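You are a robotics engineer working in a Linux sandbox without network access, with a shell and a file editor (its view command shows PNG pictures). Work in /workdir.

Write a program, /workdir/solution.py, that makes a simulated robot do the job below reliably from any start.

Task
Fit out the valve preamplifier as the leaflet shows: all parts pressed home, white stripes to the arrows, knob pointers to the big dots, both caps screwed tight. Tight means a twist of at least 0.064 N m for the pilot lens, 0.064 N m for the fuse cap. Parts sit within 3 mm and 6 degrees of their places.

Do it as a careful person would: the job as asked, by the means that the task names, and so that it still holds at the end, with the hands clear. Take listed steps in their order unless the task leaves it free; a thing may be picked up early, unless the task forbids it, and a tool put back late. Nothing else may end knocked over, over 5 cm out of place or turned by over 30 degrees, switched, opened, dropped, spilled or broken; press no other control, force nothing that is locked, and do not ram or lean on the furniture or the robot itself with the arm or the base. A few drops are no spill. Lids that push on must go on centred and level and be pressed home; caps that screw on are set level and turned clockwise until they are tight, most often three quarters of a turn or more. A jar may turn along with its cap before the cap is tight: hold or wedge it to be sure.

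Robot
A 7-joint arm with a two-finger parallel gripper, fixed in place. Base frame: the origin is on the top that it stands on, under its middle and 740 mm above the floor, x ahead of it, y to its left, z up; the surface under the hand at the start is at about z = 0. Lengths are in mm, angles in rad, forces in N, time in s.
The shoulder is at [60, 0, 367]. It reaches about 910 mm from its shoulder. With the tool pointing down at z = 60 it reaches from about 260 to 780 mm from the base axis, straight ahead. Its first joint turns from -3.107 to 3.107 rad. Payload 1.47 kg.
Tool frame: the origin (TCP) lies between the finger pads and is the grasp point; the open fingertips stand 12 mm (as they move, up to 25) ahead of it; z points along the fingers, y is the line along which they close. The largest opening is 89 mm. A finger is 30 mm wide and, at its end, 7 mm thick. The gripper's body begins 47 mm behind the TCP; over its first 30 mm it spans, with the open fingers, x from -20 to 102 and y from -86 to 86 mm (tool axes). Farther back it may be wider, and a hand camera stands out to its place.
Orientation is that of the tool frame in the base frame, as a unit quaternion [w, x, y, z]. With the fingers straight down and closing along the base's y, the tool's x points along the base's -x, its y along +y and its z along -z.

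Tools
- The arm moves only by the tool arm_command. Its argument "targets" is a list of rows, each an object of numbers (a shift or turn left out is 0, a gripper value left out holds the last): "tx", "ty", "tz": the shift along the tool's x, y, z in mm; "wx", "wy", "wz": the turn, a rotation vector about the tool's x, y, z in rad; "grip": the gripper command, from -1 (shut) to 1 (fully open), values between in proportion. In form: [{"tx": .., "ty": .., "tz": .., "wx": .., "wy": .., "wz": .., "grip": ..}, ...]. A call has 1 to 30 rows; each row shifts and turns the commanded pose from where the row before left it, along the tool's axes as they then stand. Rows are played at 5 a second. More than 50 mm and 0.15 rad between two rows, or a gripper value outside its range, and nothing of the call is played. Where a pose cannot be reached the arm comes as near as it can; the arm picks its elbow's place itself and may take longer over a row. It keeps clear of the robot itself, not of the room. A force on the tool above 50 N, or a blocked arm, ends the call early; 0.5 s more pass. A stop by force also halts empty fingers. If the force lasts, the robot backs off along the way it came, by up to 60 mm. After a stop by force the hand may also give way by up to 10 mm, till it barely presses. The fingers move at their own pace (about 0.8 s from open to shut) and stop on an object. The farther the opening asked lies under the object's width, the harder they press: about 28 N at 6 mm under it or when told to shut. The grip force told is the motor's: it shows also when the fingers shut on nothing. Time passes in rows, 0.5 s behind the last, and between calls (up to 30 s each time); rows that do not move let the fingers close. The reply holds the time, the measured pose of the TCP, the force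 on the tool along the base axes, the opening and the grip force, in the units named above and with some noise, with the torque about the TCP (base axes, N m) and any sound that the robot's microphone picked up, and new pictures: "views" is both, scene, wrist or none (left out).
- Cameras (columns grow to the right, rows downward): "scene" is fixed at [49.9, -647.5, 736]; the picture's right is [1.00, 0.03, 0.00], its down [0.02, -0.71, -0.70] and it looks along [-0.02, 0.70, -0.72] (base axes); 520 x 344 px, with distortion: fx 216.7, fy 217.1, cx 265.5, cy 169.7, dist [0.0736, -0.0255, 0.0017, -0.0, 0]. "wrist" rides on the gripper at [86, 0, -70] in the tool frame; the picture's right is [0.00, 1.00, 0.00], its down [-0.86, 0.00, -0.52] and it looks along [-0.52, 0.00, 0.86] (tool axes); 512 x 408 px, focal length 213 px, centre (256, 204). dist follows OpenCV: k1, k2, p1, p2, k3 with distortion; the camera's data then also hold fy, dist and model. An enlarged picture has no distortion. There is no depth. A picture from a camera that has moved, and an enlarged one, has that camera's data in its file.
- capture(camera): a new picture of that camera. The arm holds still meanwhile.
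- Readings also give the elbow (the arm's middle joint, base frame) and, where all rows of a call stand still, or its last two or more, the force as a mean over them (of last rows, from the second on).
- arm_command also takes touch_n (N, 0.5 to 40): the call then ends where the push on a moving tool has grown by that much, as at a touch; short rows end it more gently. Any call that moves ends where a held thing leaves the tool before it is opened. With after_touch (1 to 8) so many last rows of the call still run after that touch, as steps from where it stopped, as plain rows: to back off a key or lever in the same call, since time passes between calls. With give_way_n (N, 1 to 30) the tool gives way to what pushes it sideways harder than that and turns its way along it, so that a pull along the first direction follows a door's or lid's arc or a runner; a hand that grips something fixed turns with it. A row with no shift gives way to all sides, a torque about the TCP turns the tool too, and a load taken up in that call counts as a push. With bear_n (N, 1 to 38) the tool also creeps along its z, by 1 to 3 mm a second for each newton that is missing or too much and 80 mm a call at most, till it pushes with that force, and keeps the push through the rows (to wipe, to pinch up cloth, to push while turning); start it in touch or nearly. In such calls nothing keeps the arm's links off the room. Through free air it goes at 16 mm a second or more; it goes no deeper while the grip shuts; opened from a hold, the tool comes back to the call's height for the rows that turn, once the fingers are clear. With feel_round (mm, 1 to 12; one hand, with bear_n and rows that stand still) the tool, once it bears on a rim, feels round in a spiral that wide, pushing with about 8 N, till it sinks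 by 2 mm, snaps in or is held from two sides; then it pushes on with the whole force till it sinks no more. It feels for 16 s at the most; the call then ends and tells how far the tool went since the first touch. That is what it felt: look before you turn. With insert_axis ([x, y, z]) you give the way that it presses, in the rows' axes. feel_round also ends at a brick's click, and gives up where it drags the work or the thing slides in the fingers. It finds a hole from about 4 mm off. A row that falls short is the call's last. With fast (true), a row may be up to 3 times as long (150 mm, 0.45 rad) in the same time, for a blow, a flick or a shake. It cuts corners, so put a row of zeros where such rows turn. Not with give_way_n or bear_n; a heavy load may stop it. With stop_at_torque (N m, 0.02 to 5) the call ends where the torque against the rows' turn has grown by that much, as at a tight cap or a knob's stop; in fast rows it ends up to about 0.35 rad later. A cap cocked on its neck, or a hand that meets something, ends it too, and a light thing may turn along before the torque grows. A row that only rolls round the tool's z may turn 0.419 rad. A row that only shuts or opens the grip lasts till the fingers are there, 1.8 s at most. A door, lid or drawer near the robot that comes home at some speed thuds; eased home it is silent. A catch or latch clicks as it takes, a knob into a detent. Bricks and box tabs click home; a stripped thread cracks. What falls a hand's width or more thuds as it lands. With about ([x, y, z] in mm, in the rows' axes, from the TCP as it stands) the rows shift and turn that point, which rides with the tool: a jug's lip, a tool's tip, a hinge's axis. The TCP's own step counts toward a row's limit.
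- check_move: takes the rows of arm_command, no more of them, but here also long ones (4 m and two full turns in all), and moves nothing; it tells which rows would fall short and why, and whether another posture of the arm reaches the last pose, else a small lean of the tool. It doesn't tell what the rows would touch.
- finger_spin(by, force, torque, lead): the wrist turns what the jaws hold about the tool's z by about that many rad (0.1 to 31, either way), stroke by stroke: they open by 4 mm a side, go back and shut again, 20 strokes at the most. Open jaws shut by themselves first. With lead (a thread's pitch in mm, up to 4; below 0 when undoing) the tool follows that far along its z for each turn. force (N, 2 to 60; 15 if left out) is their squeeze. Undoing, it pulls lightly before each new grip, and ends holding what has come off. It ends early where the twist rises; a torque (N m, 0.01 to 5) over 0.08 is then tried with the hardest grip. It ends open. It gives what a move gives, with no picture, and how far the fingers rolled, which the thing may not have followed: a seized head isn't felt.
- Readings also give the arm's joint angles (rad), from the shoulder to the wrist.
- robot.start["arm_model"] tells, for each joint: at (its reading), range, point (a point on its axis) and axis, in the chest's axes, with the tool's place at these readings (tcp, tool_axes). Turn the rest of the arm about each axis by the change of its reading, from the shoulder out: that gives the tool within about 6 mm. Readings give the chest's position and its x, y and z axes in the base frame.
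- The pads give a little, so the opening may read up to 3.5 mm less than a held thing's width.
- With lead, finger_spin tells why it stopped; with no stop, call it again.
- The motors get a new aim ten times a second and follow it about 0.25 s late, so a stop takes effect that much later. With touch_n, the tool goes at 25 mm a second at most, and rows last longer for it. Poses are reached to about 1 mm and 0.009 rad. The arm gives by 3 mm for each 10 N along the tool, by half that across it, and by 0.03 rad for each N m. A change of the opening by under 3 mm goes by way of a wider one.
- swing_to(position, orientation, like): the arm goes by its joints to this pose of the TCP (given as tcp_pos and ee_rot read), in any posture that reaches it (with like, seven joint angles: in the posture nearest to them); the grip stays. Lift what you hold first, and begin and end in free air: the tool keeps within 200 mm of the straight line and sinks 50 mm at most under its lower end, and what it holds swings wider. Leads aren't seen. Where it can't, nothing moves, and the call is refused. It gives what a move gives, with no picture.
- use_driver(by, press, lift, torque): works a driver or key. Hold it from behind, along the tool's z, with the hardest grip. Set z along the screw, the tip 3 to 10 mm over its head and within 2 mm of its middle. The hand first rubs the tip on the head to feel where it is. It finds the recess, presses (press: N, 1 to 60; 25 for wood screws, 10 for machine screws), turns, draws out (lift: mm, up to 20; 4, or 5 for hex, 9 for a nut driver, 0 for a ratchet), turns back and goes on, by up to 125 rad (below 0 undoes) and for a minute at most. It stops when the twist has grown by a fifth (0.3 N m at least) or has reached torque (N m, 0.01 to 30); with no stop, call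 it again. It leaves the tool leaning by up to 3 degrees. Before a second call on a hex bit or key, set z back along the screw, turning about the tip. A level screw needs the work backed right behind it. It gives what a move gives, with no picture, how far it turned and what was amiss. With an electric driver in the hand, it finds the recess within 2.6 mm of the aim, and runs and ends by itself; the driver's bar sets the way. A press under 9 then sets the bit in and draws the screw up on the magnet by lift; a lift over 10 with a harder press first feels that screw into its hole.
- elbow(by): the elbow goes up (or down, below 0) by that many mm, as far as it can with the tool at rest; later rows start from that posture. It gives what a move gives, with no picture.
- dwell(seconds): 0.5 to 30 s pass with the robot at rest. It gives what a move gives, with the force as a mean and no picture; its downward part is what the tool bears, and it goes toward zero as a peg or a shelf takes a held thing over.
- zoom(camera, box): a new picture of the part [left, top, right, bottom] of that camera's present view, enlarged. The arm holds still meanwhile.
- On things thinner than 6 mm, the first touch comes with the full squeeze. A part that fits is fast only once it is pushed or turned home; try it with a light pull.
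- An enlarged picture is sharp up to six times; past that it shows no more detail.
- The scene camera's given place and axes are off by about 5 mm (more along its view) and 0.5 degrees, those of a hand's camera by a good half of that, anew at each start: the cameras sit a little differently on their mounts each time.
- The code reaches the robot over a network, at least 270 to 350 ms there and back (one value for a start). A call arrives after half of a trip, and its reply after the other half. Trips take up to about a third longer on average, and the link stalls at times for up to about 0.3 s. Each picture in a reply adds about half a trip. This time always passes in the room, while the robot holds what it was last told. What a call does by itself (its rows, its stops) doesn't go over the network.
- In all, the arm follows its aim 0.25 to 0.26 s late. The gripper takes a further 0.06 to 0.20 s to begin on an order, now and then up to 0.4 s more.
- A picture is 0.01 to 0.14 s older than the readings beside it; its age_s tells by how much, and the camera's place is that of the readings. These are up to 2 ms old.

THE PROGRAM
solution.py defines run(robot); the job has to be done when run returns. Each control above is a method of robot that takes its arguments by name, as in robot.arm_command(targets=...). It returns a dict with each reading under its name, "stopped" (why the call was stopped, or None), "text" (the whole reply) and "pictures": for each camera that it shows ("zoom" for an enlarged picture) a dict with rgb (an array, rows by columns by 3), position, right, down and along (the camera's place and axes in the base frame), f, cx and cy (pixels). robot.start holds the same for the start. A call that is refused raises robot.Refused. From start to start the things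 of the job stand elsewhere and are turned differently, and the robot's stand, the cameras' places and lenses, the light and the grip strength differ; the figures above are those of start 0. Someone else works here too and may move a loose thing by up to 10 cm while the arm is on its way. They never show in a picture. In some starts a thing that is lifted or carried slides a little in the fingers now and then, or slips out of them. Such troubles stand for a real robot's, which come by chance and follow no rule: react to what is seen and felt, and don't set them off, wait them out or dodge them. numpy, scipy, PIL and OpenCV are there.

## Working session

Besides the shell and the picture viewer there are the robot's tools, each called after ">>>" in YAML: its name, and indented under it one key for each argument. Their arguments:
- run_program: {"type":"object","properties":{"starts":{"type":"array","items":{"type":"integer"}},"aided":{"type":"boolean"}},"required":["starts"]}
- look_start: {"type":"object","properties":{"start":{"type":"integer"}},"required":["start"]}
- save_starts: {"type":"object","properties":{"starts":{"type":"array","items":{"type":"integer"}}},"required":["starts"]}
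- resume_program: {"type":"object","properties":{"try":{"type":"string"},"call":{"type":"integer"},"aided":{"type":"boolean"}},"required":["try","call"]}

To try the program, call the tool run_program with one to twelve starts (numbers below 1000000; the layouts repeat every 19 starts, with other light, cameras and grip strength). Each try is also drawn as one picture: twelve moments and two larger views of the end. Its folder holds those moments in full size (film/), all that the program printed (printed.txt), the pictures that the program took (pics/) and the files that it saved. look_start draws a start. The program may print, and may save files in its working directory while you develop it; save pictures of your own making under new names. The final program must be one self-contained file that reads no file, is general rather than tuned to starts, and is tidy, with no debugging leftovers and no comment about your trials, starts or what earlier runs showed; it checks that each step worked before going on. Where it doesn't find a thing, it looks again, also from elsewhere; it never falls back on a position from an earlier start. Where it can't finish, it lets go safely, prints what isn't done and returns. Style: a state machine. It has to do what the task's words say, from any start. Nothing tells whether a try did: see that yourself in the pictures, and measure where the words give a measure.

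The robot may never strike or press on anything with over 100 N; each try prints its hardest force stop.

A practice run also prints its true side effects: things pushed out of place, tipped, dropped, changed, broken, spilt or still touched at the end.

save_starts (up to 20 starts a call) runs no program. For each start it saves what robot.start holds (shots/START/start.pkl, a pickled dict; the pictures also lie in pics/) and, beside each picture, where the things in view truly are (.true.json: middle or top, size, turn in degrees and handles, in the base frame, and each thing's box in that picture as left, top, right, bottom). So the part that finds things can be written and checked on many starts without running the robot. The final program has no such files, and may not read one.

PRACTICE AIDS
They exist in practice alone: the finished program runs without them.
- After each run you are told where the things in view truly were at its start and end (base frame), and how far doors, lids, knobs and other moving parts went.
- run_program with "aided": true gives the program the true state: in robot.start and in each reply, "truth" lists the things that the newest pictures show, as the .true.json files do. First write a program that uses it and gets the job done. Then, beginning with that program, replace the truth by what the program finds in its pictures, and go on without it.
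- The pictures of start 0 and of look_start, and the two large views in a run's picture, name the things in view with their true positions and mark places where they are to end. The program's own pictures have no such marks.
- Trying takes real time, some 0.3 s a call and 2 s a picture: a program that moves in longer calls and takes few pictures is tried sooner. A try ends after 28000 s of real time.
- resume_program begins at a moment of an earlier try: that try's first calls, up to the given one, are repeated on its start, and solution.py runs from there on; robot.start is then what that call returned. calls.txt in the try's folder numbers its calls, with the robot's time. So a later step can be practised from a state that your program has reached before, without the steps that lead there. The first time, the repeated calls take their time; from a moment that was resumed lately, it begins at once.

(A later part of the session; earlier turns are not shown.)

```bash
cd /workdir; cat src/30_parts.py src/45_workplace.py src/50_grips.py
```

```text
# --------------------------------------------------------------------- parts

class Shape:
    """A body of revolution round z, with its foot at z = 0.

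    outline lists (radius, height) from foot to top, creases the sharp rings, paints the stretches of
    surface (from, to, paint). waists are where the fingers may hold it (radius, from, to); mark is the
    course of its white line (from, to, width); core is what blocks the view where the outline is glass.
    """

    def __init__(self, outline, creases, paints, waists, mark=None, core=None):
        self.outline = np.array(outline, float)
        self.creases, self.paints, self.waists, self.mark = creases, paints, waists, mark
        self.radius, self.height = self.outline.max(0)
        self.has_pins = outline[0][1] > 0
        radii, heights = np.array(core or outline, float).T
        self.core = heights + 1e-4 * np.arange(len(heights)), radii
        self.stencils = {}

    def skin(self):
        """Points all over it."""
        outline = np.r_[[(0, 0), (9.7, 1), (9.7, 13.5)], self.outline[1:]] if self.has_pins else self.outline
        rings = np.concatenate([np.linspace(a, b, int(norm(b - a) / 4) + 2) for a, b in zip(outline, outline[1:])])
        return (rings[:, :1, None] * level(np.arange(12) * np.pi / 6) + rings[:, 1:, None] * Z).reshape(-1, 3)

    def visible(self, points, eye):
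        path = points[:, None] + np.geomspace(0.7, 110, 24)[:, None] * unit(eye - points)[:, None]
        return np.all(norm(path[..., :2]) > np.interp(path[..., 2], *self.core, left=0, right=0) - 0.35, 1)

    def edges(self, eye, spacing=1.6):
        """Points and tangents of the edges that show from this place."""
        off, side = norm(eye[:2]) + 1e-6, heading_of(eye)
        starts, ends = self.outline[:-1], self.outline[1:]
        normals = unit(ends - starts)[:, ::-1] * vec(1, -1)
        found = []

        def facing(normal, radius, height, angles):
            return normal[0] * (off * np.cos(angles) - radius) + normal[1] * (eye[2] - height) > 0

        def ring(radius, height, keep=None):
            angles = np.linspace(-np.pi, np.pi, int(2 * np.pi * radius / spacing) + 4, endpoint=False)
            angles = side + (angles if keep is None else angles[keep(angles)])
            found.append(np.c_[radius * level(angles) + height * Z, level(angles + np.pi / 2)])

        for (radius, height), end, normal in zip(starts, ends, normals):
            cosine = (radius * normal[0] - normal[1] * (eye[2] - height)) / (normal[0] * off + 1e-9)
            if abs(cosine) < 1:
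                count = int(norm(end - (radius, height)) / spacing * off / norm(eye - height * Z)) + 1
                line = (radius, height) + np.outer((np.arange(count) + 0.5) / count, end - (radius, height))
                for way in level(side + np.arccos(cosine) * vec(-1, 1)):
                    tangent = -normal[1] * way + normal[0] * Z
                    found.append(np.c_[np.outer(line[:, 0], way) + np.outer(line[:, 1], Z), np.tile(tangent, (count, 1))])
        for (radius, height), below, above in zip(starts[1:], normals, normals[1:]):
            if (radius, height) not in self.creases:
                ring(radius, height, lambda a: facing(below, radius, height, a) != facing(above, radius, height, a))
        for radius, height in self.creases:
            ring(radius, height)
        found = np.concatenate(found)
        found = found[self.visible(found[:, :3], eye)]
        return found[:, :3], found[:, 3:]

    def patches(self, eye, count):
        """For each paint, points on it that face this place; none where it does not show."""
        shares, angles = (np.arange(160) * 0.618) % 1, np.linspace(0, 2 * np.pi, 160)
        found = []
        for start, end, _ in self.paints:
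            way = np.subtract(end, start)
            radius, height = (start + np.outer(0.15 + 0.7 * shares, way)).T
            points = radius[:, None] * level(angles) + height[:, None] * Z
            normals = unit(way[1] * level(angles) - way[0] * Z)
            points = points[(np.sum(normals * unit(eye - points), 1) > 0.3) & self.visible(points, eye)]
            found.append(points[np.linspace(0, len(points) - 1, count).astype(int)] if len(points) > 12 else None)
        return found

    def halo(self, eye, count):
        """Points that show a little outside its outline."""
        rings = np.concatenate([circle(0, 0, height, radius + 0.1)[:, :3] for radius, height in self.outline])
        frame = Pose(Z * self.height / 2, axes_from(eye - Z * self.height / 2, Z))
        local, distance = frame.into(rings), norm(eye - frame.p)
        flat = local * (distance / (distance - local[:, 2:])) * vec(1, 1, 0)
        ways = level(np.linspace(0, 2 * np.pi, count, endpoint=False))
        return frame.out(flat[np.argmax(ways @ flat.T, 1)] + 5 * ways)

    def stencil(self, slant, distance, count):
        """Edges, halo and paints in fixed numbers, as seen from this angle to the axis; and which paints show."""
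        key = slant, distance, count
        if key not in self.stencils:
            eye = self.height / 2 * Z + distance * vec(np.sin(slant), 0, np.cos(slant))
            points, tangents = self.edges(eye)
            some = np.linspace(0, len(points) - 1, count).astype(int)
            patches = self.patches(eye, count // 6)
            shown = [k for k, patch in enumerate(patches) if patch is not None]
            points = np.concatenate([points[some] + 0.3 * tangents[some], points[some], self.halo(eye, count // 6)]
                                    + [patches[k] for k in shown])
            self.stencils[key] = np.c_[points, np.ones(len(points))].T.astype(np.float32), shown
        return self.stencils[key]


def valve(base, glass, micas, colour):
    foot, top = [(0, 13.5), (base, 13.5), (base, 34)], glass[-1][1]
    straight = [height for radius, height in glass if radius == max(glass)[0]]
    return Shape(foot + glass, foot[1:] + [(11.3, height) for height in micas],
                 [((base, 13.5), (base, 34), colour), ((11, micas[0]), (11, micas[1]), "smoke"), ((11.3, top - 8), (2, top - 2), "smoke")],
                 [(max(glass)[0], *straight), (base, 13.5, 34)], ((base, 15), (base, 32.5), 4.2), foot + [(11, 34), (11, top - 8), (0, top - 2)])


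def transformer(colour):
    return Shape([(0, 13.5), (16, 13.5), (16, 25), (17.4, 25), (17.4, 68.8), (16.2, 70), (0, 70)],
                 [(16, 13.5), (17.4, 25), (17, 69.6)],
                 [((17.4, 25), (17.4, 69), colour), ((16, 70), (0, 70), colour), ((16, 13.5), (16, 25), "black")],
                 [(17.4, 25, 68)], ((17.4, 28), (17.4, 66), 4.2))


def knob(colour, top):
    return Shape([(0, 0), (14.4, 0), (14.4, 1.2), (11, 2.8), (10.6, 19.5), (9.8, 20.3), (0, 20.3)],
                 [(14.4, 1.2), (10.2, 20)],
                 [((14.4, 1.3), (11, 2.9), colour), ((11, 3), (10.6, 19.5), colour), ((9.8, 20.3), (0, 20.3), top)],
                 [(11, 4, 19.5), (14.4, -2, 4)], ((9.2, 20.3), (3.5, 20.3), 2.0))


SHAPES = {
    "power valve": valve(16, [(15, 34), (18.4, 41), (18.4, 93), (13.5, 102), (7, 105.3), (0, 106)], (41.5, 90), "ebony"),
    "rectifier": valve(15.8, [(14, 34), (14, 83), (12.2, 88), (7, 92), (0, 93)], (41, 77), "red"),
    "pre valve": valve(15.8, [(14, 34), (14, 67), (12.2, 72), (7, 76), (0, 77)], (40.6, 61), "brown"),
    "shield": Shape([(0, 0), (19.7, 0), (19.7, 84.5), (17.7, 86.3), (0, 86.3)], [(19.7, 0), (17.7, 86.3), (7.9, 86.3)],
                    [((19.7, 0), (19.7, 84), "mirror"), ((17.7, 86.3), (7.9, 86.3), "steel"), ((7.9, 86.3), (0, 86.3), "smoke")],
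                    [(19.7, 20, 84)]),
    "input transformer": transformer("green"),
    "output transformer": transformer("blue"),
    "black knob": knob("black", "gloss"),
    "red knob": knob("red", "pink"),
    "bulb": Shape([(0, 0), (4.5, 0), (4.5, 13.5), (5.5, 19), (5.5, 23), (3.6, 26.8), (0, 28)], [(4.5, 0), (4.5, 13.5)],
                  [((4.5, 0), (4.5, 13.5), "brass"), ((5.3, 24), (1.5, 28.4), "cream")], [(5.5, 18, 24)]),
    "fuse": Shape([(0, 0), (3, 0), (3, 32), (0, 32)], [(3, 0), (3, 26), (3, 32)],
                  [((3, 12), (3, 32), "glass")], [(3, 14, 32)]),
    "lens": Shape([(0, 0), (12.6, 0), (12.6, 17.5), (12.2, 17.5), (12.2, 24), (10, 28.3), (5.5, 31.2), (0, 32)],
                  [(12.6, 0), (12.4, 17.5)],
                  [((12.6, 0), (12.6, 17), "mirror"), ((12.2, 18), (12.2, 24), "red"), ((11, 27.8), (3, 32.8), "red")], [(12.4, 2, 24)]),
    "fuse cap": Shape([(0, 0), (11.6, 0), (11.6, 22.8), (10.4, 24), (0, 24)], [(11.6, 0), (10.4, 24)],
                      [((11.6, 0), (11.6, 22), "black"), ((10.4, 24), (0, 24), "gloss")], [(11.5, 2, 23)]),
}


# ----------------------------------------------------------------- workplace

@dataclass(eq=False)
class Seat:
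    """A place for a part. Its foot first meets something at the height rim, and ends at the height home.

    Where the fingers cannot follow it that far, they let go so many mm short and press it from above.
    """
    name: str
    kind: str
    place: tuple
    rim: float
    home: float
    facing: float = None
    screwed: bool = False
    short: float = 0.0

    @property
    def snaps(self):
        return not self.screwed and not self.short

    def part(self, chassis):
        """Its part as it is to sit, on a chassis with this pose."""
        return Part(self.kind, chassis @ upright((*self.place, self.home), self.facing or 0.0))

    def lack_of_room(self, chassis):
        """By how many mm it is too near the robot: for its part, for the fingers round that, or for an upright hand."""
        foot, shape = chassis.out((*self.place, self.home)), SHAPES[self.kind]
        need = shape.radius + (27 if self.home + shape.height < 110 else 5)
        return max(need - BASE_PLATE.distance(foot), (NEAREST_FLIPPED - stretch(foot)) * self.screwed, 0.0)


TO_ARROW, TO_BIG_DOT = -np.pi / 2, np.pi / 2


def socket(name, kind, index):
    return Seat(name, kind, SOCKETS[index], SOCKET_TOP, 56.0, TO_ARROW)


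STEPS = [
    [socket("left power valve", "power valve", 0), socket("right power valve", "power valve", 1), socket("rectifier", "rectifier", 2)],
    [socket(f"{side} pre valve", "pre valve", 4 + k) for k, side in enumerate(("left", "middle", "right"))],
    [Seat(f"{side} shield", "shield", SOCKETS[4 + k], 133.0, 54.3) for k, side in enumerate(("left", "middle", "right"))],
    [socket("input transformer", "input transformer", 3), socket("output transformer", "output transformer", 7)],
    [Seat(f"{name} knob", f"{colour} knob", place, 70.0, 56.2, TO_BIG_DOT)
     for name, colour, place in zip(("gain", "bass", "treble", "level"), ("black", "red", "red", "black"), SHAFTS)],
    [Seat("bulb", "bulb", LAMP, 69.0, 54.5), Seat("fuse", "fuse", FUSE_HOLDER, 75.0, 54.0, short=8.0)],
    [Seat("pilot lens", "lens", LAMP, 82.0, 62.3, screwed=True), Seat("fuse cap", "fuse cap", FUSE_HOLDER, 86.0, 69.9, screwed=True)],
]
SEATS = [seat for step in STEPS for seat in step]
RACK_DEPTH = RACK_TOP - 13.5


class Workplace:
    """What is known of the bench and of the things on it."""

    def __init__(self):
        self.chassis = self.rack = self.stand = self.leaflet = self.chart = self.bare = self.bench = None
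        self.guesses, self.fitted, self.in_hand, self.chassis_home = [], [], None, None

    def open_seats(self):
        return [seat for seat in SEATS if seat not in self.fitted]

    def fitted_part(self, seat):
        return seat.part(self.chassis.pose)

    def fitted_solids(self, chassis):
        return [seat.part(chassis).solid for seat in self.fitted]

    def lack_of_room(self, chassis):
        return max(seat.lack_of_room(chassis) for seat in self.open_seats())

    def missing(self, kind):
        return sum(seat.kind == kind and seat not in self.fitted for seat in SEATS) - (kind == self.in_hand)

    def loose(self):
        """The likeliest guesses that agree with one another and with the number of parts."""
        chosen = []
        for part in sorted(self.guesses, key=lambda part: (part.sure, part.merit), reverse=True):
            if sum(other.kind == part.kind for other in chosen) < self.missing(part.kind) and \
                    not any(map(part.clashes, chosen)):
                chosen.append(part)
        return chosen

    def forget(self, part):
        """Drops a guess and its rivals."""
        self.guesses = [other for other in self.guesses if not other.clashes(part)]

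    def note(self, part):
        """Puts a part that was seen from close by, or put down, in the place of its rivals."""
        self.forget(part)
        self.guesses.append(part)

    def unfitted(self, guesses):
        return [guess for guess in guesses if not any(guess.clashes(self.fitted_part(seat)) for seat in self.fitted)]

    def furniture(self):
        fixtures = [solid for fixture in (self.chassis, self.rack, self.stand) if fixture for solid in fixture.solids]
        return ROBOT_SOLIDS + fixtures + (leaflet_solids(self.leaflet) if self.leaflet else [])

    def on_bench(self, points, margin):
        return self.chart.at(ndimage.distance_transform_edt(self.bench) * self.chart.cell, points) > margin

    def solids(self, without=()):
        if not self.chassis:
            return ROBOT_SOLIDS
        return self.furniture() + self.fitted_solids(self.chassis.pose) + [part.solid for part in self.loose() if part not in without]

    def screens(self, part):
        """What may stand between the camera and a part."""
        return [solid for solid in self.solids([part]) if solid.distance(part.middle) > 0.0]

    def take_stock(self, pictures):
        """Finds the furniture round the chassis, and the bare bench."""
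        chart, screens = Chart(self.chassis.pose.p, 720, 4.0), self.chassis.solids[:2]
        self.chart, self.bare = chart, chart.mean(pictures, lambda picture: 1 - strangeness(picture.tints()), 0)
        self.bench = ndimage.binary_closing(ndimage.binary_opening(self.bare > 0.6, iterations=2), np.ones((3, 3)), 30)
        from_chassis = screens[0].distance(chart.points)
        self.rack = find_block(RACK_MARKS, pictures, chart, from_chassis > 50, screens)
        from_rack = self.rack.solids[0].distance(chart.points) if self.rack else np.inf
        self.stand = find_block(STAND_MARKS, pictures, chart, (from_chassis > 10) & (from_rack > 10), screens)
        self.leaflet = find_leaflet(pictures, chart, self.bare, (from_chassis > 40) & (from_rack > 20))

    def block_for(self, kind):
        return self.rack if SHAPES[kind].has_pins else self.stand if kind == "fuse" else None

    def holes(self, kind):
        """Where the foot of such a part is when it stands in one of the blocks."""
        block = self.block_for(kind)
        places = [(*place, RACK_DEPTH) for place in RACK_HOLES] if block is self.rack else STAND_HOLES
        return block.pose.out(places) if block else np.zeros((0, 3))

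    def search(self, pictures, kinds, middle, radius, fallen=False, count=5):
        """Guesses for these kinds of part within a circle. One that has fallen may rest anywhere, any way up."""
        chart, screens = Chart(middle, radius + 60, 3.0), [solid for solid in self.furniture() if solid.bound > 50]
        pictures = [picture.reduced(middle, 1.3) if radius < 100 else picture for picture in pictures]
        clues = {picture: Clues(picture, screens) for picture in pictures}
        filled = lru_cache(None)(lambda z: chart.mean(pictures, lambda picture: clues[picture].foreign(), z))
        ground = Relief(self.furniture(), middle, radius + 60, 3.0, (0,))
        places = chart.points[norm((chart.points - middle)[..., :2]) < radius]
        places = places[(ground.height(places) < (115 if fallen else 21)) & (stretch(places) < 900)]
        places = places[(self.chart.at(self.bench, places) > 0.5) | (ground.height(places) > 0)]
        found, lots = [], np.array_split(places, len(places) // 6000 + 1)
        for kind in kinds:
            shape, holes = SHAPES[kind], self.holes(kind)
            holes = holes[norm((holes - middle)[:, :2]) < radius]
            found += best_guesses(kind, [(holes, np.tile(Z, (len(holes), 1)))], clues.values(), count)
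            for axes in [[Z]] * (fallen or kind != "fuse") + [[-Z]] * fallen + [level(SIDES)] * (fallen or shape.has_pins):
                rests = (resting(shape, lot, np.array(axes), ground, lambda points, z: chart.at(filled(z), points)) for lot in lots)
                found += best_guesses(kind, rests, clues.values(), count)
        return self.unfitted(found)


def resting(shape, places, ways, ground, filled):
    """Feet and axes of a part that rests at these places, its axis these ways, where the pictures show something."""
    axes, middles = np.repeat(ways, len(places), 0), np.tile(places, (len(ways), 1))
    floors = np.max([ground.height(middles + end * shape.height * axes) for end in (-0.25, 0, 0.25)], 0)
    rise = shape.radius if abs(ways[0, 2]) < 0.5 else shape.height / 2
    feet, raised = middles + np.outer(floors + rise, Z) - axes * shape.height / 2, floors > RACK_TOP
    for start, end, paint in shape.paints:
        if paint not in MIRRORS:
            along = (start[1] + end[1]) / 2
            kept = raised | (filled(feet + axes * along, 10 * round((rise + ways[0, 2] * (along - shape.height / 2)) / 10)) > 0.4)
            feet, axes, raised = feet[kept], axes[kept], raised[kept]
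    return feet, axes


# ------------------------------------------------------------ choosing a grip

MARGINS, MARGIN_COSTS = (2, 4, 8, 14), (1.0, 0.35, 0.1, 0.0)
TAKE_GAPS, RELEASE_GAP = (7.0, 3.5), 3.5


@dataclass
class Grips:
    """Ways to hold a part at one width: the tool's places p and axes R in the part's frame, and how poor each hold is."""
    width: float
    p: np.ndarray
    R: np.ndarray
    cost: np.ndarray

    def some(self, which):
        return Grips(self.width, self.p[which], self.R[which], self.cost[which])

    def around(self, pose, sides):
        """The tool's places and axes for each grip from each of these sides of a part."""
        axes = pose.R @ turn(np.outer(sides, Z))
        return pose.p + np.einsum("sij,gj->gsi", axes, self.p), axes @ self.R[:, None]


def contact_length(waist, tool):
    """Over how many mm the pads lie on this waist; their rims count less."""
    radius, low, high = waist
    x, _, z = tool.into(np.outer(np.arange(low + 0.5, high), Z)).T
    depth = fingertip(2 * radius) - z
    return np.sum(np.clip(np.min([16 - np.abs(x), depth, 39 - depth], 0) / 5, 0, 1))


@lru_cache(None)
def grips_of(shape, waist):
    radius, low, high = waist
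    skin, heights, found = shape.skin(), np.linspace(low, high, min(int((high - low) / 2), 6) + 1), {}
    for slant, height, depth in product(np.arange(-135, 136, 15) * DEG, heights, (-10, -6, -3, 0, 3, 6, 10, 15)):
        axes = turn(Y * slant) @ STRAIGHT_DOWN
        tool = Pose(Z * height - axes[:, 2] * (fingertip(2 * radius) - depth), axes)
        contact, points = contact_length(waist, tool), tool.into(skin)
        wide = points[np.abs(points[:, 1]) > radius + 0.5]
        if contact > 3 and min(solid.distance(points).min() for solid in HAND_BODY) > 4 and \
                all(np.all(solid.distance(wide) > 2) for solid in finger_solids(2 * radius)):
            found[(slant, *np.round(tool.p / 2))] = tool.p, tool.R, contact, abs(slant)
    p, R, contacts, slants = map(np.array, zip(*found.values()))
    loose = np.maximum(1 - contacts / min(26, contacts[slants == slants.min()].max()), 0)
    return Grips(2 * radius, p, R, 3 * loose ** 2 + 0.5 * slants + 0.3 * shape.waists.index(waist))


def way_out(R):
    """The steepest way along which the open pads slide off what is between them."""
    return unit(square_to(R[..., 1], Z))


def crampedness(room):
    return np.where(room > 0, np.interp(room, MARGINS, MARGIN_COSTS), np.inf)


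def sides_of(pose):
    """Angles round a part, of which one points straight up if it lies."""
    return SIDES + heading_of(pose.R[2])


def cheapest(costs, count):
    """The flat indices of the lowest finite costs."""
    return np.argsort(costs, None)[:min(np.isfinite(costs).sum(), count)]


@dataclass
class Target:
    """Where a part is to be put: its pose at the end, and how much higher its foot first meets something."""
    pose: Pose
    depth: float = 0.0
    cost: float = 0.0
    fixture: Fixture = None
    seat: Seat = None

    @property
    def keyed(self):
        return self.seat is not None and self.seat.facing is not None

    @property
    def screwed(self):
        return self.seat is not None and self.seat.screwed


@dataclass
class Plan:
    """The tool's poses for taking and putting a part, the part's pose in the end, its width, and the gap with which the fingers come."""
    take: Pose
    put: Pose
    goal: Pose
    width: float
    gap: float
    target: Target
    cost: float

    @property
    def opening(self):
        return self.width + 2 * self.gap


def best_first(plans):
    return list(islice(unlike(sorted(plans, key=lambda plan: plan.cost), lambda plan: [plan.take, plan.put]), 8))


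class Planner:
    """Chooses how to hold a part, and where to put it down if it cannot go to its seat in one move."""

    def __init__(self, place, part, solids=None):
        self.place, self.part, self.solids = place, part, solids or place.solids([part])

    def relief(self, pose):
        return Relief(self.solids, pose.p, 380, 1.0, MARGINS, 1.5)

    def costs(self, grips, pose, sides, gap, strain_of=strain):
        """How awkward and how cramped each grip is from each side; infinite where it cannot be taken."""
        (p, R), relief = grips.around(pose, sides), self.relief(pose)
        costs, hand = strain_of(p, R), hand_points(round(grips.width), round(grips.width + 2 * gap))
        for points, out, weight in ((hand[::9], 0, 0.01), (hand, 0, 0.7), (hand, 30, 0.3)):
            left = np.isfinite(costs)
            costs[left] += weight * crampedness(relief.clearance(points, p[left] + out * way_out(R[left]), R[left]))
        return costs

    def put_costs(self, grips, target, sides):
        costs = self.costs(grips, target.pose, sides, RELEASE_GAP, strain_with_flip) + target.cost
        if target.screwed:
            relief, hand, spun = self.relief(target.pose), hand_points(round(grips.width + 9)), wrist_axes(0.0, SIDES, 0 * Z)
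            for k, (p, R) in enumerate(zip(grips.p, grips.R)):
                costs[k] += crampedness(R[2, 2] < -0.997 and relief.clearance(hand, np.tile(target.pose.out(p - 4 * Z), (36, 1)), spun).min())
        return costs

    def onward(self, grips, takes, gaps, sides, targets):
        """The best plans that begin with these grips, given what it costs to take each from each side."""
        found = []
        for target in targets:
            put_sides = sides if target.keyed else sides_of(target.pose)
            puts = self.put_costs(grips, target, put_sides)
            ends = np.indices(takes.shape)[1] if target.keyed else np.repeat(puts.argmin(1)[:, None], len(sides), 1)
            costs = takes + np.take_along_axis(puts, ends, 1)
            for k, side in zip(*np.unravel_index(cheapest(costs, 60), costs.shape)):
                take, put = (pose @ upright(0 * Z, angle) @ Pose(grips.p[k], grips.R[k])
                             for pose, angle in ((self.part.pose, sides[side]), (target.pose, put_sides[ends[k, side]])))
                found.append(Plan(take, put, put @ take.inverse() @ self.part.pose, grips.width, gaps[k, side], target, costs[k, side]))
        return found

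    @cached_property
    def takes(self):
        """For each waist, the grips that can be taken best, with their costs and gaps from each side."""
        found = []
        for waist in self.part.shape.waists:
            grips = grips_of(self.part.shape, waist)
            costs = np.array([self.costs(grips, self.part.pose, sides_of(self.part.pose), gap) + 0.4 * k for k, gap in enumerate(TAKE_GAPS)])
            gaps, costs = np.take(TAKE_GAPS, costs.argmin(0)), costs.min(0) + grips.cost[:, None]
            best = cheapest(costs.min(1), 150)
            found += [(grips.some(best), costs[best], gaps[best])] * (len(best) > 0)
        return found

    @property
    def take_cost(self):
        return min([costs.min() for _, costs, _ in self.takes], default=np.inf)

    def plans(self, targets):
        """Plans for moving the part to one of these targets, the best first."""
        return best_first(plan for takes in self.takes for plan in self.onward(*takes, sides_of(self.part.pose), targets))

    def plans_as_held(self, tool, width, targets):
        """The same for a part that the tool, at this pose, already holds."""
        grip, nothing = self.part.pose.inverse() @ tool, np.zeros((1, 1))
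        return best_first(self.onward(Grips(width, grip.p[None], grip.R[None], nothing[0]), nothing, nothing, nothing[0], targets))

    def free_spots(self, count):
        """Places on the bare bench with much room round them, in easy reach and not far from the part."""
        points = self.place.chart.points[::3, ::3].reshape(-1, 3)
        points = points[self.place.on_bench(points, 90) & (np.abs(stretch(points) - 480) < 170) & (np.abs(bearing(points)) < 2)]
        room = np.min([solid.distance(points + Z * 10) for solid in self.solids], 0)
        worth = np.minimum(room, 130) - 0.15 * np.abs(stretch(points) - 500) - 0.04 * norm(points - self.part.middle)
        spots = []
        for k in np.argsort(-worth):
            if len(spots) < count and room[k] > 45 and all(norm(points[k] - spot) > 90 for spot in spots):
                spots.append(points[k])
        return spots

    def standing_targets(self):
        """Free holes of the blocks and free spots on the bench."""
        holes = [hole for hole in self.place.holes(self.part.kind) if all(solid.distance(hole + Z * 38) > 22 for solid in self.solids)]
        holes.sort(key=lambda hole: abs(stretch(hole) - 520))
        targets = [Target(upright(hole), 13.5, 1.2, self.place.block_for(self.part.kind)) for hole in holes[:4]]
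        return targets + [Target(upright(spot), cost=2.0 if targets else 1.2) for spot in self.free_spots(2)]

    def lying_targets(self):
        """Ways to lay the part on the bench from which it can be stood up well."""
        shape = self.part.shape
        return [Target(Pose(spot + Z * shape.radius - axis * shape.height / 2, axes_from(axis, Z)), cost=2.4)
                for spot in self.free_spots(2) for axis in level(bearing(spot) + vec(-90, -60, 60, 90) * DEG)]


def seat_target(place, seat):
    return Target(place.fitted_part(seat).pose.shifted(Z * seat.short), seat.rim - seat.home - seat.short, 0.0, place.chassis, seat)


def hemmed_in_later(place):
    """The loose parts that are much harder to take once the chassis has filled up to their step."""
    found = []
    for part in place.loose():
        last = max(k for k, step in enumerate(STEPS) if any(seat.kind == part.kind for seat in step))
        fitted = [place.fitted_part(seat).solid for step in STEPS[:last + 1] for seat in step]
        later = Planner(place, part, place.furniture() + fitted).take_cost
        if later > 3 and later > Planner(place, part, place.furniture()).take_cost + 1.5:
            found.append(part)
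    return found
```

```bash
cd /workdir; cat src/55_pushes.py src/60_pilot.py src/65_eye.py
```

```text
# ------------------------------------------------------------ choosing a push

PUSH_LEANS = np.array([0 * Z] + [slant * level(side) for slant in (0.3, 0.6, 0.8) for side in np.arange(8) * np.pi / 4])
CHASSIS_LEEWAY, CHASSIS_GYRATION = (42.0, 22 * DEG), 130.0


@dataclass
class Push:
    """A push with the shut fingers: the tool's pose before they touch, its shift from there, and where the thing is to end."""
    start: Pose
    shift: np.ndarray
    outcome: Pose
    cost: float


def push_at(body, others, point, way, length, heights, outcome, cost):
    """The best ways to push a body, on the line through this point of it, with the fingertips at one of these heights."""
    hand, side = hand_points(SHUT), bearing(point)
    leans, quarters, heights = map(np.array, zip(*product(PUSH_LEANS, range(4), heights)))
    R = wrist_axes(side, heading_of(way) - side + quarters * np.pi / 2, leans)
    p = point * vec(1, 1, 0) + np.outer(heights, Z) - 150 * way - fingertip(SHUT) * R[..., 2]
    gaps = body.entry(p[:, None] + hand @ R.transpose(0, 2, 1), way)
    by_the_tips = np.isfinite(gaps.min(1)) & (hand[gaps.argmin(1), 2] > 0)
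    p = p + np.outer(np.where(by_the_tips, gaps.min(1) - 5, 0), way)
    shift, relief = way * (length + 5), Relief(others, point, 380, 1.0, MARGINS, 1.5)
    costs = np.where(by_the_tips, cost + 0.02 * heights + 0.3 * norm(leans) + 0.2 * (quarters % 2 == 0), np.inf)
    for stop in (p - 40 * R[..., 2], p, p + shift / 2, p + shift):
        costs += 0.3 * (strain(stop, R) + crampedness(relief.clearance(hand, stop, R)))
    return [Push(Pose(p[k], R[k]), shift, outcome, costs[k]) for k in cheapest(costs, 3)]


def slides_freely(place, skin, start, outcome, others):
    """Whether a thing with these points on it stays on the bench and gets no nearer to anything that it nearly touches."""
    rooms = np.array([[solid.distance(start.blend(outcome, share).out(skin)).min() for solid in others] for share in np.linspace(0, 1, 4)])
    return place.on_bench(outcome.p, 40) and np.all(rooms > np.minimum(rooms[0] - 0.5, 4))


def part_pushes(place, part):
    """Pushes that bring a part to where it can be taken, the best first."""
    others, top, found = place.solids([part]), 2 * part.middle[2], []
    heights = [height for height in (6, 13, 21, 29) if height < (max(0.3 * top, 7) if part.stands else top - 4)]
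    ways = level(SIDES[::4] if part.stands else heading_of(part.axis) + np.arange(4) * np.pi / 2)
    for way, length in product(ways, (18, 35, 60)):
        outcome = part.pose.shifted(way * length)
        if heights and slides_freely(place, part.shape.skin(), part.pose, outcome, others):
            pushes = push_at(part.solid, others, part.middle, way, length, heights, outcome, length / 200)
            then = Planner(place, replace(part, pose=outcome), others).take_cost if pushes else np.inf
            found += [replace(push, cost=push.cost + then) for push in pushes if then < np.inf]
    return sorted(found, key=lambda push: push.cost)


def chassis_pushes(place):
    """Pushes that bring the open seats farther from the robot and leave the chassis near its place, the best first."""
    def fault(pose):
        used = np.divide(place.chassis_home.gap(pose), CHASSIS_LEEWAY)
        return place.lack_of_room(pose) + 8 * np.sum(used ** 2) if used.max() < 1 else np.inf

    pose, body, found = place.chassis.pose, place.chassis.solids[0], []
    others = [solid for solid in place.solids() if norm(solid.pose.p - body.pose.p) > 0]
    beside = [solid for solid in others if solid is not BASE_PLATE and body.distance(solid.pose.p * vec(1, 1, 0) + Z) > 0]
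    for mark, length in product(rectangle(165, 100, 0, 25.0), (8, 15, 24, 36)):
        point, way = pose.out(mark[:3]), pose.R @ np.cross(Z, mark[3:])
        lever = np.cross(point - pose.p, way)[2]
        outcome = pose.nudged(length / (1 + (lever / CHASSIS_GYRATION) ** 2) * np.r_[way, Z * lever / CHASSIS_GYRATION ** 2])
        gain = fault(pose) - fault(outcome)
        if gain > 0.5 and slides_freely(place, rectangle(165, 100, 10)[:, :3], pose, outcome, beside):
            found += push_at(body, others, point, way, length, (25, 42), outcome, 0.1 * length - 0.3 * gain)
    return sorted(found, key=lambda push: push.cost)


def press_pose(place, part):
    """The tool's best pose with the shut fingers on top of a part in its seat."""
    p = np.tile(part.pose.out(Z * (part.shape.height + fingertip(SHUT))), (len(SIDES), 1))
    R, relief = wrist_axes(bearing(p[0]), SIDES, 0 * Z), Relief(place.solids(), p[0], 380, 1.0, MARGINS, 1.5)
    costs = strain_with_flip(p, R) + crampedness(relief.clearance(hand_points(SHUT), p + 2 * Z, R))
    return next((Pose(p[k], R[k]) for k in cheapest(costs, 1)), None)


# ---------------------------------------------------------- moving and looking

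class Trouble(Exception):
    """A move that did not go as planned."""


LEANS = np.array([0 * Z] + [0.35 * level(side) for side in np.arange(6) * np.pi / 3] + [0.7 * level(side * DEG) for side in (-130, -90, -50)])
VIEW_ROLLS = np.arange(45, 320, 27) * DEG
PLAIN, FLIPPED = vec(0, -0.335, 0, 2.169, 0, 1.307, 0), vec(0.885, 0.13, -0.96, 1.94, -3.03, -1.13, 1.07)


class Pilot:
    """Takes the hand about without touching anything, and takes the pictures."""

    def __init__(self, arm, place):
        self.arm, self.place, self.lens = arm, place, Lens()
        self.load = np.zeros((0, 3))

    @property
    def opening(self):
        """The opening for looking about: wide, unless the hand holds something."""
        return None if len(self.load) else FULL_OPENING

    def relief(self):
        return Relief(self.place.solids(), SHOULDER, 1100, 4.0, (12, 28))

    def route(self, start, goal, points, relief):
        """The lowest way up, across and down that is free; None if there is none."""
        fallback, least = None, min(joint_room(start.p, start.R).min() - 0.05, -0.1)
        for height in min(start.p[2], goal.p[2]) + vec(0, 40, 80, 130, 190, 260, 340):
            ends = [raised(end, height) for end in (start, goal)]
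            poses = [ends[0]] + arc(*ends)
            p, R = np.array([pose.p for pose in poses]), np.array([pose.R for pose in poses])
            between = [a.blend(b, 0.5) for a, b in zip(poses, poses[1:])]
            room = relief.clearance(points, np.r_[p, [pose.p for pose in between]], np.r_[R, [pose.R for pose in between]]).min()
            if room and joint_room(p, R).min() > least:
                if room == relief.margins[-1]:
                    return poses + [goal]
                fallback = fallback or poses + [goal]
        return fallback

    def hover(self, pose, points, relief):
        """The lowest pose straight above this one at which these points of the tool are well clear."""
        rises = np.arange(0, 260, 10.0)
        room = relief.clearance(points, pose.p + np.outer(rises, Z), np.tile(pose.R, (len(rises), 1, 1)))
        return pose.shifted(Z * rises[np.argmax(room > 0)])

    @property
    def is_flipped(self):
        return needs_flip(self.arm.pose.p, self.arm.pose.R) and abs(self.arm.joints[4]) > 1.9

    def straighten(self, anyway=False):
        """Brings the arm back to its plain posture, high above the bench, if it is flipped or has begun to wind itself up."""
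        arm = self.arm
        if self.is_flipped:
            self.go_through([arm.pose.shifted(Z * 80), self.flipping_pose(arm.pose)])
            self.go_through(arm.course_to(posture(PLAIN, bearing(arm.pose.p), 4.9)))
        if anyway or abs(arm.joints[2]) > 0.9 or abs(arm.joints[4]) > 1.9:
            print(" straighten", arm.reply["joint angles"], end="")  # DEBUG
            joints = posture(PLAIN, np.clip(bearing(arm.pose.p), -1.5, 1.5), np.clip(wrist_parts(arm.pose.p, arm.pose.R)[0], 2, 4.3))
            rest = arm.pose_at(joints)
            arm.follow(self.route(arm.pose, rest, self.points(), self.relief()) or [arm.pose.shifted(Z * (rest.p[2] - arm.pose.p[2]))])
            if arm.pose.p[2] > 300:
                arm.swing(joints)
            print(" ->", arm.reply["joint angles"])  # DEBUG

    def flipping_pose(self, near):
        """Where the wrist is flipped on the way to a pose near the robot, and back on the way from it."""
        return self.arm.pose_at(posture(FLIPPED, bearing(near.p)))

    def points(self, opening=None):
        """Points all over the hand and what it holds, as it is and once it has this opening."""
        return np.r_[hand_points(*{round(self.arm.width), round(opening or self.arm.width)}), self.load]

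    def go_through(self, poses, opening=None):
        arm = self.arm
        if not arm.follow([pose for pose, last in zip(poses, [arm.pose] + poses) if max(pose.gap(last)) > 1e-3] or poses, opening=opening):
            raise Trouble(f"the arm was stopped on its way: {arm.hindrance}")

    def travel(self, goal, opening=None):
        for anyway in (False, True):
            if anyway or self.is_flipped:
                self.straighten(anyway)
            if anyway and opening:
                self.arm.grip(opening)
            poses = self.route(self.arm.pose, goal, self.points(opening), self.relief())
            if poses:
                return self.go_through(poses, opening)
        raise Trouble("there is no free way for the hand")

    def go_above(self, pose, opening=None):
        """Goes to where the hand hovers over this pose, with the wrist flipped if it has to be."""
        goal = self.hover(pose, self.points(opening), self.relief())
        if not needs_flip(goal.p, goal.R):
            return self.travel(goal, opening)
        if not self.is_flipped:
            self.straighten(anyway=True)
            self.travel(self.flipping_pose(goal), opening)
            self.go_through(self.arm.course_to(posture(FLIPPED, bearing(goal.p))))
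            print(" flipped", self.arm.reply["joint angles"])  # DEBUG
        return self.go_through([goal.shifted(Z * 80), goal], opening)

    def rise(self):
        """Takes the hand straight up till it is well clear."""
        self.arm.follow([self.hover(self.arm.pose, self.points(), self.relief())], 20.0)

    def picture(self, box):
        reply = self.arm.robot.zoom(camera="wrist", box=[int(side) for side in box])
        return Picture(reply["pictures"]["zoom"], self.lens, self.arm.width)

    def picture_of(self, point, radius):
        """An enlarged picture of a ball round this point."""
        local = (self.arm.pose @ Pose(LENS_PLACE, LENS_AXES)).into(point)
        half = np.clip(213 * radius * norm(local) / local[2] ** 2, 34, 204) * vec(512 / 408, 1)
        middle = np.clip(vec(256, 204) + 213 * local[:2] / local[2], half, vec(512, 408) - half)
        return self.picture(np.r_[middle - half, middle + half].round())

    def vantage(self, point, distance, slants, worth, screens):
        """The best free pose from which the camera sees this point; worth rates the ways from the point to the camera."""
        start = self.arm.pose
        ways = np.array([np.sin(slant) * level(side) + np.cos(slant) * Z for slant in slants for side in np.arange(24) * np.pi / 12])
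        gains = worth(ways) - 5.0 * np.array([hidden(point[None], point + distance * way, screens)[0] for way in ways])
        rolls, leans = map(np.array, zip(*product(VIEW_ROLLS, LEANS)))
        R = np.tile(wrist_axes(bearing(point), rolls, leans), (len(ways), 1, 1))
        sights, gains = np.repeat(-distance * ways, len(rolls), 0), np.repeat(gains, len(rolls))
        p, local = point - sights - R @ LENS_PLACE, np.einsum("ni,nij->nj", sights, R @ LENS_AXES)
        across, down = (local[:, :2] / np.maximum(local[:, 2:], 1)).T
        effort = norm(p - start.p) / 1500 + np.abs(wrist_parts(p, R)[0] - wrist_parts(start.p, start.R)[0]) / 8
        costs = 0.3 * strain(p, R) + effort + 0.3 * (across ** 2 + (down + 0.25) ** 2) - gains
        costs[(np.abs(across) > 0.8) | (down < -0.6) | (down > -0.1)] = np.inf
        best = np.argsort(costs)[:min(np.isfinite(costs).sum(), 500)]
        relief, points = self.relief(), self.points(self.opening)
        free = [Pose(p[k], R[k]) for k in best[relief.clearance(points, p[best], R[best]) == relief.margins[-1]][:40]]
        routes = filter(None, (self.route(start, pose, points, relief) for pose in unlike(free, lambda pose: [pose])))
        return next((poses[-1] for poses in islice(routes, 3) if self.arm.can_follow(self.opening or self.arm.width, poses)), None)

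    def view(self, point, radius, distance, slants, worth, screens=()):
        """Goes to a good vantage and takes a picture there; None if there is none."""
        for farther in (1.0, 1.3, 1.0, 1.7):
            self.straighten(anyway=farther == 1.3)
            pose = self.vantage(point, distance * farther, slants, worth, screens)
            if pose:
                self.travel(pose, self.opening)
                return self.picture_of(point, radius)
        return None

    def sweep(self, rounds):
        """Pictures of the whole bench, from high up."""
        pictures = []
        for radius, roll, lean, sides in rounds:
            self.straighten()
            for side in sides:
                if self.arm.follow(arc(self.arm.pose, sweep_pose(radius, roll, lean, side))):
                    pictures += [self.picture(box) for box in ((0, 0, 256, 230), (256, 0, 512, 230))]
        return pictures


def raised(pose, height):
    """The pose lifted towards this height, as far as the arm can follow."""
    p = pose.p + np.outer(np.linspace(0, max(height - pose.p[2], 0), 10), Z)
    room = joint_room(p, np.tile(pose.R, (len(p), 1, 1))).min(0)
    return Pose(p[np.cumprod(room > min(room[0], 0) - 0.04).sum() - 1], pose.R)


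def sweep_pose(radius, roll, lean, side):
    """A pose high above the bench; its angles are in degrees."""
    return Pose(SHOULDER * vec(1, 1, 0) + radius * level(side * DEG) + 340 * Z, wrist_axes(side * DEG, roll * DEG, -Y * lean * DEG))


def posture(joints, side, roll=np.pi):
    """These joint angles, with the arm turned to this bearing and the hand rolled."""
    return joints + vec(side, 0, 0, 0, 0, 0, np.pi - roll)


def apart_from(pictures, point, side):
    """Rates ways to the camera by how much they differ from those of these pictures, and lie to this side."""
    def worth(ways):
        apart = [angle_between(ways, picture.camera.p - point) for picture in pictures]
        return np.min(apart + [np.full(len(ways), 1.3)], 0) + 3 * ways @ side
    return worth


# ------------------------------------------------------------ finding things out

SWEEPS = ([(420, 90, 10, np.linspace(-115, 95, 11)), (330, 270, 0, np.linspace(115, -95, 8))],
          [(420, 270, 10, np.linspace(-95, 115, 11)), (330, 90, 0, np.linspace(95, -115, 8))])
WHOLE_VIEW = (0, 0, 512, 408)
LEAST_MERIT, CLEAR_MARK, CLEAR_MARK_LYING = 0.07, 0.3, 0.5
SLIDES = np.array(list(product(range(-6, 15), range(-4, 5), np.arange(-15, 16, 3) * DEG)))


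def of_the_bench(pictures):
    return [picture for picture in pictures if strangeness(picture.tints()[::8, ::8]).mean() < 0.95]


def credit(part):
    """A guess's merit against that which close pictures usually give such a part: little for glass, much for solid things."""
    return part.merit / {"power valve": 0.32, "rectifier": 0.4, "pre valve": 0.38, "fuse": 0.26, "bulb": 0.33}.get(part.kind, 0.48)


def is_real(part, share):
    """Whether enough of its edges were met; the few of a small part are often met by chance."""
    return share > (0.58 if part.shape.radius < 4 else 0.36) and credit(part) * share > (0.2 if part.shape.has_pins else 0.25)


def with_mark(part, pictures, screens, most=np.pi):
    """The part, turned by so much at most to where these pictures show its mark, and how clearly they do."""
    angle, clearness = find_mark(part, pictures, screens) if part.shape.mark else (0.0, 1.0)
    return (part.turned(angle), clearness) if clearness > 0.2 and abs(angle) <= most else (part, 0.0)


class Eye:
    """Answers questions about the workplace from pictures."""

    def __init__(self, pilot):
        self.pilot, self.place, self.arm = pilot, pilot.place, pilot.arm
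        self.close_pictures = []

    def views(self, point, count, radius, distance, slants, screens=(), earlier=(), side=0 * Z):
        """Pictures of a place from several sides."""
        pictures = list(earlier)
        for _ in range(count):
            picture = self.pilot.view(point, radius, distance, slants, apart_from(pictures, point, side), screens)
            pictures += [picture] * (picture is not None)
        return pictures

    def survey(self):
        """Finds the chassis, the furniture and the parts, and how the camera sits; tells whether the chassis is there."""
        place, pictures = self.place, []
        for rounds in SWEEPS:
            pictures += self.pilot.sweep(rounds)
            chassis = Fixture(CHASSIS_MARKS, chassis_solids, Pose())
            chassis = chassis.spotted(pictures, Chart(SHOULDER + X * 100, 800, 5.0), np.arange(0, 360, 4) * DEG)
            if calibrate(chassis, pictures):
                break
        else:
            return False
        place.chassis, place.chassis_home = chassis, chassis.pose
        measure_bench_tint(pictures, chassis.pose)
        pictures = of_the_bench(pictures)
        place.take_stock(pictures)
        place.guesses = place.search(pictures, list(SHAPES), chassis.pose.p, 650)
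        middle, close = chassis.pose.out(Z * 60), []
        for distance in (330, 200, 260, 200, 330, 220):
            close = self.views(middle, 1, 120 + distance / 4, distance, (0.35, 0.7), earlier=close)
        calibrate(chassis, close + pictures)
        print("survey", place.chassis.pose.p.round(1), "%.1f" % (heading_of(place.chassis.pose.R[:, 0]) / DEG), len(place.loose()), self.pilot.lens.error.round(3))  # DEBUG
        LOG.append(("world", world_of(place), self.pilot.lens))  # DEBUG
        return True

    def identify(self, guess, pictures, screens):
        """The part that close pictures show at the place of a guess; None if they show none."""
        kinds, clues = list(filter(self.place.missing, SHAPES)), [Clues(picture.reduced(guess.middle, 1.3), []) for picture in pictures]
        starts = [replace(guess, pose=guess.pose.shifted(guess.axis * slide)) for slide in ([0] if guess.stands else [-10, 0, 10])]
        found = self.place.search(pictures, kinds, guess.middle, 22, guess.fallen, 1) + [polish(start, clues, (3, 3, 1.5, 0.75)) for start in starts]
        fits = [refine(part, pictures, screens) for part in sorted(found, key=credit)[:-6:-1] if credit(part) > 0.3]
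        print(" identify", guess.kind, guess.middle.round(), "%.2f:" % guess.merit, [(part.kind, "%.2f" % part.merit, "%.2f" % share) for part, share in fits])  # DEBUG
        return max((fit for fit in fits if is_real(*fit)), key=lambda fit: credit(fit[0]) * fit[1], default=[None])[0]

    def study(self, guess):
        """What really is at the place of a guess, seen from close by, with its mark if that shows; None if nothing is."""
        screens, radius = self.place.screens(guess), 45 + 0.4 * guess.shape.height
        slants = (0.6, 0.85) if guess.shape.has_pins and guess.stands else (0.45, 0.7)
        pictures = self.views(guess.middle, 2, radius, 230, slants, screens)
        part = self.identify(guess, pictures, screens) if pictures else None
        if part is None:
            LOG.append(("nothing", guess, pictures, TRUTH[0]))  # DEBUG
            return None
        for more in (0, 1, 1, 1):
            pictures = self.views(part.middle, more, radius, 230, slants, screens, pictures)
            part, clearness = with_mark(refine(part, pictures, screens)[0], pictures, screens)
            if clearness > (CLEAR_MARK if part.stands else CLEAR_MARK_LYING):
                break
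        self.close_pictures = pictures
        print(" study", part.kind, part.middle.round(1), part.axis.round(2), "mark %.2f views %d" % (clearness, len(pictures)), off_truth(part))  # DEBUG
        return replace(part, marked=clearness > (0 if part.stands else CLEAR_MARK_LYING), sure=True, fallen=guess.fallen, moves=guess.moves)

    def seek(self, kind, point, radius):
        """Looks round a place for a part that has been moved or has fallen."""
        point, block = vec(point[0], point[1], 20), self.place.block_for(kind)
        if block and block.solids[0].distance(point) < 30:
            self.find_again(block)
        pictures = self.views(point, 3, radius + 40, 330, (0.25, 0.5), self.place.furniture())
        self.add_guesses(pictures, kind, point, radius)

    def seek_everywhere(self, kind, rounds):
        self.pilot.travel(sweep_pose(*rounds[0][:3], rounds[0][3][0]), FULL_OPENING)
        self.add_guesses(of_the_bench(self.pilot.sweep(rounds)), kind, self.place.chassis.pose.p, 700)

    def add_guesses(self, pictures, kind, point, radius):
        known = [part for part in self.place.loose() if part.sure]
        found = self.place.search(pictures, [kind], point, radius, fallen=True) if pictures else []
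        print(" seek", kind, point.round(), radius, [(part.middle.round().tolist(), round(float(part.merit), 2)) for part in sorted(found, key=lambda part: -part.merit)[:4]])  # DEBUG
        self.place.guesses += [replace(part, fallen=True) for part in found if part.merit > LEAST_MERIT and not any(map(part.clashes, known))]

    def still_there(self, part):
        """The part as a last picture from above it shows it; None if it is not as it was."""
        picture, screens = self.pilot.picture_of(part.middle, 25 + 0.5 * part.shape.height), self.place.screens(part)
        alone, share = refine(part, [picture], screens)
        turned, clearness = with_mark(alone, [picture], screens)
        LOG.append(("hover", part, self.close_pictures + [picture], TRUTH[0]))  # DEBUG
        print(" still there: share %.2f moved" % share, (alone.middle - part.middle).round(1), "mark %.1f %.2f" % (turned.pose.gap(alone.pose)[1] / DEG, clearness))  # DEBUG
        if share < 0.3 or norm(alone.middle - part.middle) > 3.5 or (part.marked and clearness > 0.45 and turned.pose.gap(alone.pose)[1] > 15 * DEG):
            return None
        pictures = self.close_pictures + [picture]
        return with_mark(refine(part, pictures, screens, (1, 0.5))[0], pictures, screens, 10 * DEG)[0]

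    def stayed(self, fixture, load):
        """Whether a picture from where the hand is shows a fixture at its known place."""
        picture, below = self.pilot.picture(WHOLE_VIEW), fixture.pose.into(self.arm.pose.p)
        pose, share = settle(fixture.marks, fixture.pose, [picture], (3, 1.5, 0.8), [load] + self.place.solids())
        print(" fixture %.2f" % share, (pose.out(below) - self.arm.pose.p).round(1), end="")  # DEBUG
        return share > 0.6 and norm(pose.out(below) - self.arm.pose.p) < 1.3

    def find_again(self, fixture):
        """Measures a fixture's place anew; tells whether it was found."""
        middle = fixture.pose.out(Z * fixture.marks[0, 2])
        pictures = self.views(middle, 3, fixture.solids[0].bound + 70, 330, (0.2, 0.45))
        for widely in (False, True):
            seen = fixture.spotted(pictures, Chart(middle, 350, 4.0), np.arange(-60, 61, 3) * DEG) if widely else copy(fixture)
            screens = self.place.fitted_solids(seen.pose) if fixture is self.place.chassis else [part.solid for part in self.place.loose()]
            if seen.refit(pictures, (9, 6, 4, 3, 1.5, 0.8), screens):
                print(" found again", widely, (seen.pose.p - fixture.pose.p).round(1), "%.1f" % (seen.pose.gap(fixture.pose)[1] / DEG))  # DEBUG
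                fixture.pose = seen.pose
                return True
        print(" not found again")  # DEBUG
        return False

    def hand_picture(self, part):
        tool = self.arm.pose
        picture = self.pilot.picture_of(tool.out(part.middle), 20 + 0.55 * part.shape.height)
        picture.told = tool.inverse() @ picture.told
        LOG.append(("hand", part, picture, tool, TRUTH[0]))  # DEBUG
        return picture

    def in_hand(self, part):
        """How a part really sits between the fingers, from how it is thought to; both in the tool's frame."""
        picture, down = self.hand_picture(part), unit(-self.arm.pose.R[2] * vec(1, 0, 1))
        pivot, turns = part.pose.p + part.axis * dot(part.axis, 10 * Z - part.pose.p), turn(np.outer(SLIDES[:, 2], Y))
        feet = pivot + turns @ (part.pose.p - pivot) + SLIDES[:, :2] @ [down, np.cross(down, Y)]
        scores = agreements(part.shape, feet, turns @ part.axis, [Clues(picture.reduced(part.middle, 2.0), [])], 72)[0][:, 0]
        scores = scores * np.exp(-0.15 * norm(SLIDES / vec(14, 4, 0.1)))
        best, slack = scores.argmax(), vec(0.7, 0.1, 0.7, 0.002, 0.015, 0.002)
        pose, share = fit(part.shape.edges, part.pose, [picture], slack, (2, 1, 0.6))
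        print(" in hand: %.2f/%.2f" % (scores[best], scores[norm(SLIDES / vec(1, 1, 0.05)) < 1.5].max()), SLIDES[best].round(2), "share %.2f" % share, end="")  # DEBUG
        if scores[best] > 1.25 * scores[norm(SLIDES / vec(1, 1, 0.05)) < 1.5].max():
            slid, its_share = fit(part.shape.edges, Pose(feet[best], turns[best] @ part.pose.R), [picture], 2 * slack, (2, 1, 0.6))
            print(" SLID? %.2f" % its_share, end="")  # DEBUG
            pose = slid if its_share > share + 0.1 else pose
        seen = replace(part, pose=pose)
        turned, clearness = with_mark(seen, [picture], [], 25 * DEG) if part.shape.has_pins else (seen, 0.0)
        print(" moved", (pose.p - part.pose.p).round(1), "%.1f" % (pose.gap(part.pose)[1] / DEG), "mark %.1f %.2f" % (turned.pose.gap(pose)[1] / DEG, clearness), off_truth(replace(part, pose=self.arm.pose @ (turned if clearness > CLEAR_MARK else seen).pose)))  # DEBUG
        return turned if clearness > CLEAR_MARK else seen

    def inspect(self, seat):
        """The part in a seat, seen from more sides if the first picture leaves doubt; None if it does not show."""
        part = self.place.fitted_part(seat)
        radius, screens = 25 + 0.5 * part.shape.height, self.place.screens(part)
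        slants, side = ((0.6, 0.85), part.pose.R[:, 0]) if part.shape.has_pins else ((0.35, 0.6), 0 * Z)
        pictures = [self.pilot.picture_of(part.middle, radius)]
        for more, reaches in ((0, (2, 1)), (1, (2, 1)), (1, (8, 5, 3, 1.5, 0.8))):
            pictures = self.views(part.middle, more, radius, 230, slants, screens, pictures, side)
            pose, share = fit(part.shape.edges, part.pose, pictures, vec(0.7, 0.7, 6, 0.002, 0.002, 0), reaches, screens)
            seen, clearness = with_mark(replace(part, pose=pose), pictures, screens)
            shift, twist = part.pose.gap(seen.pose)
            print(" seated: share %.2f" % share, (pose.p - part.pose.p).round(1), "mark %.1f %.2f" % (twist / DEG, clearness), off_truth(part))  # DEBUG
            if share > 0.45 and clearness > CLEAR_MARK and shift < (4.5 if seat.screwed else 2) and twist < 3 * DEG:
                break
        LOG.append(("seated", part, pictures, TRUTH[0]))  # DEBUG
        return replace(seen, marked=bool(clearness > CLEAR_MARK)) if share > 0.35 else None
```

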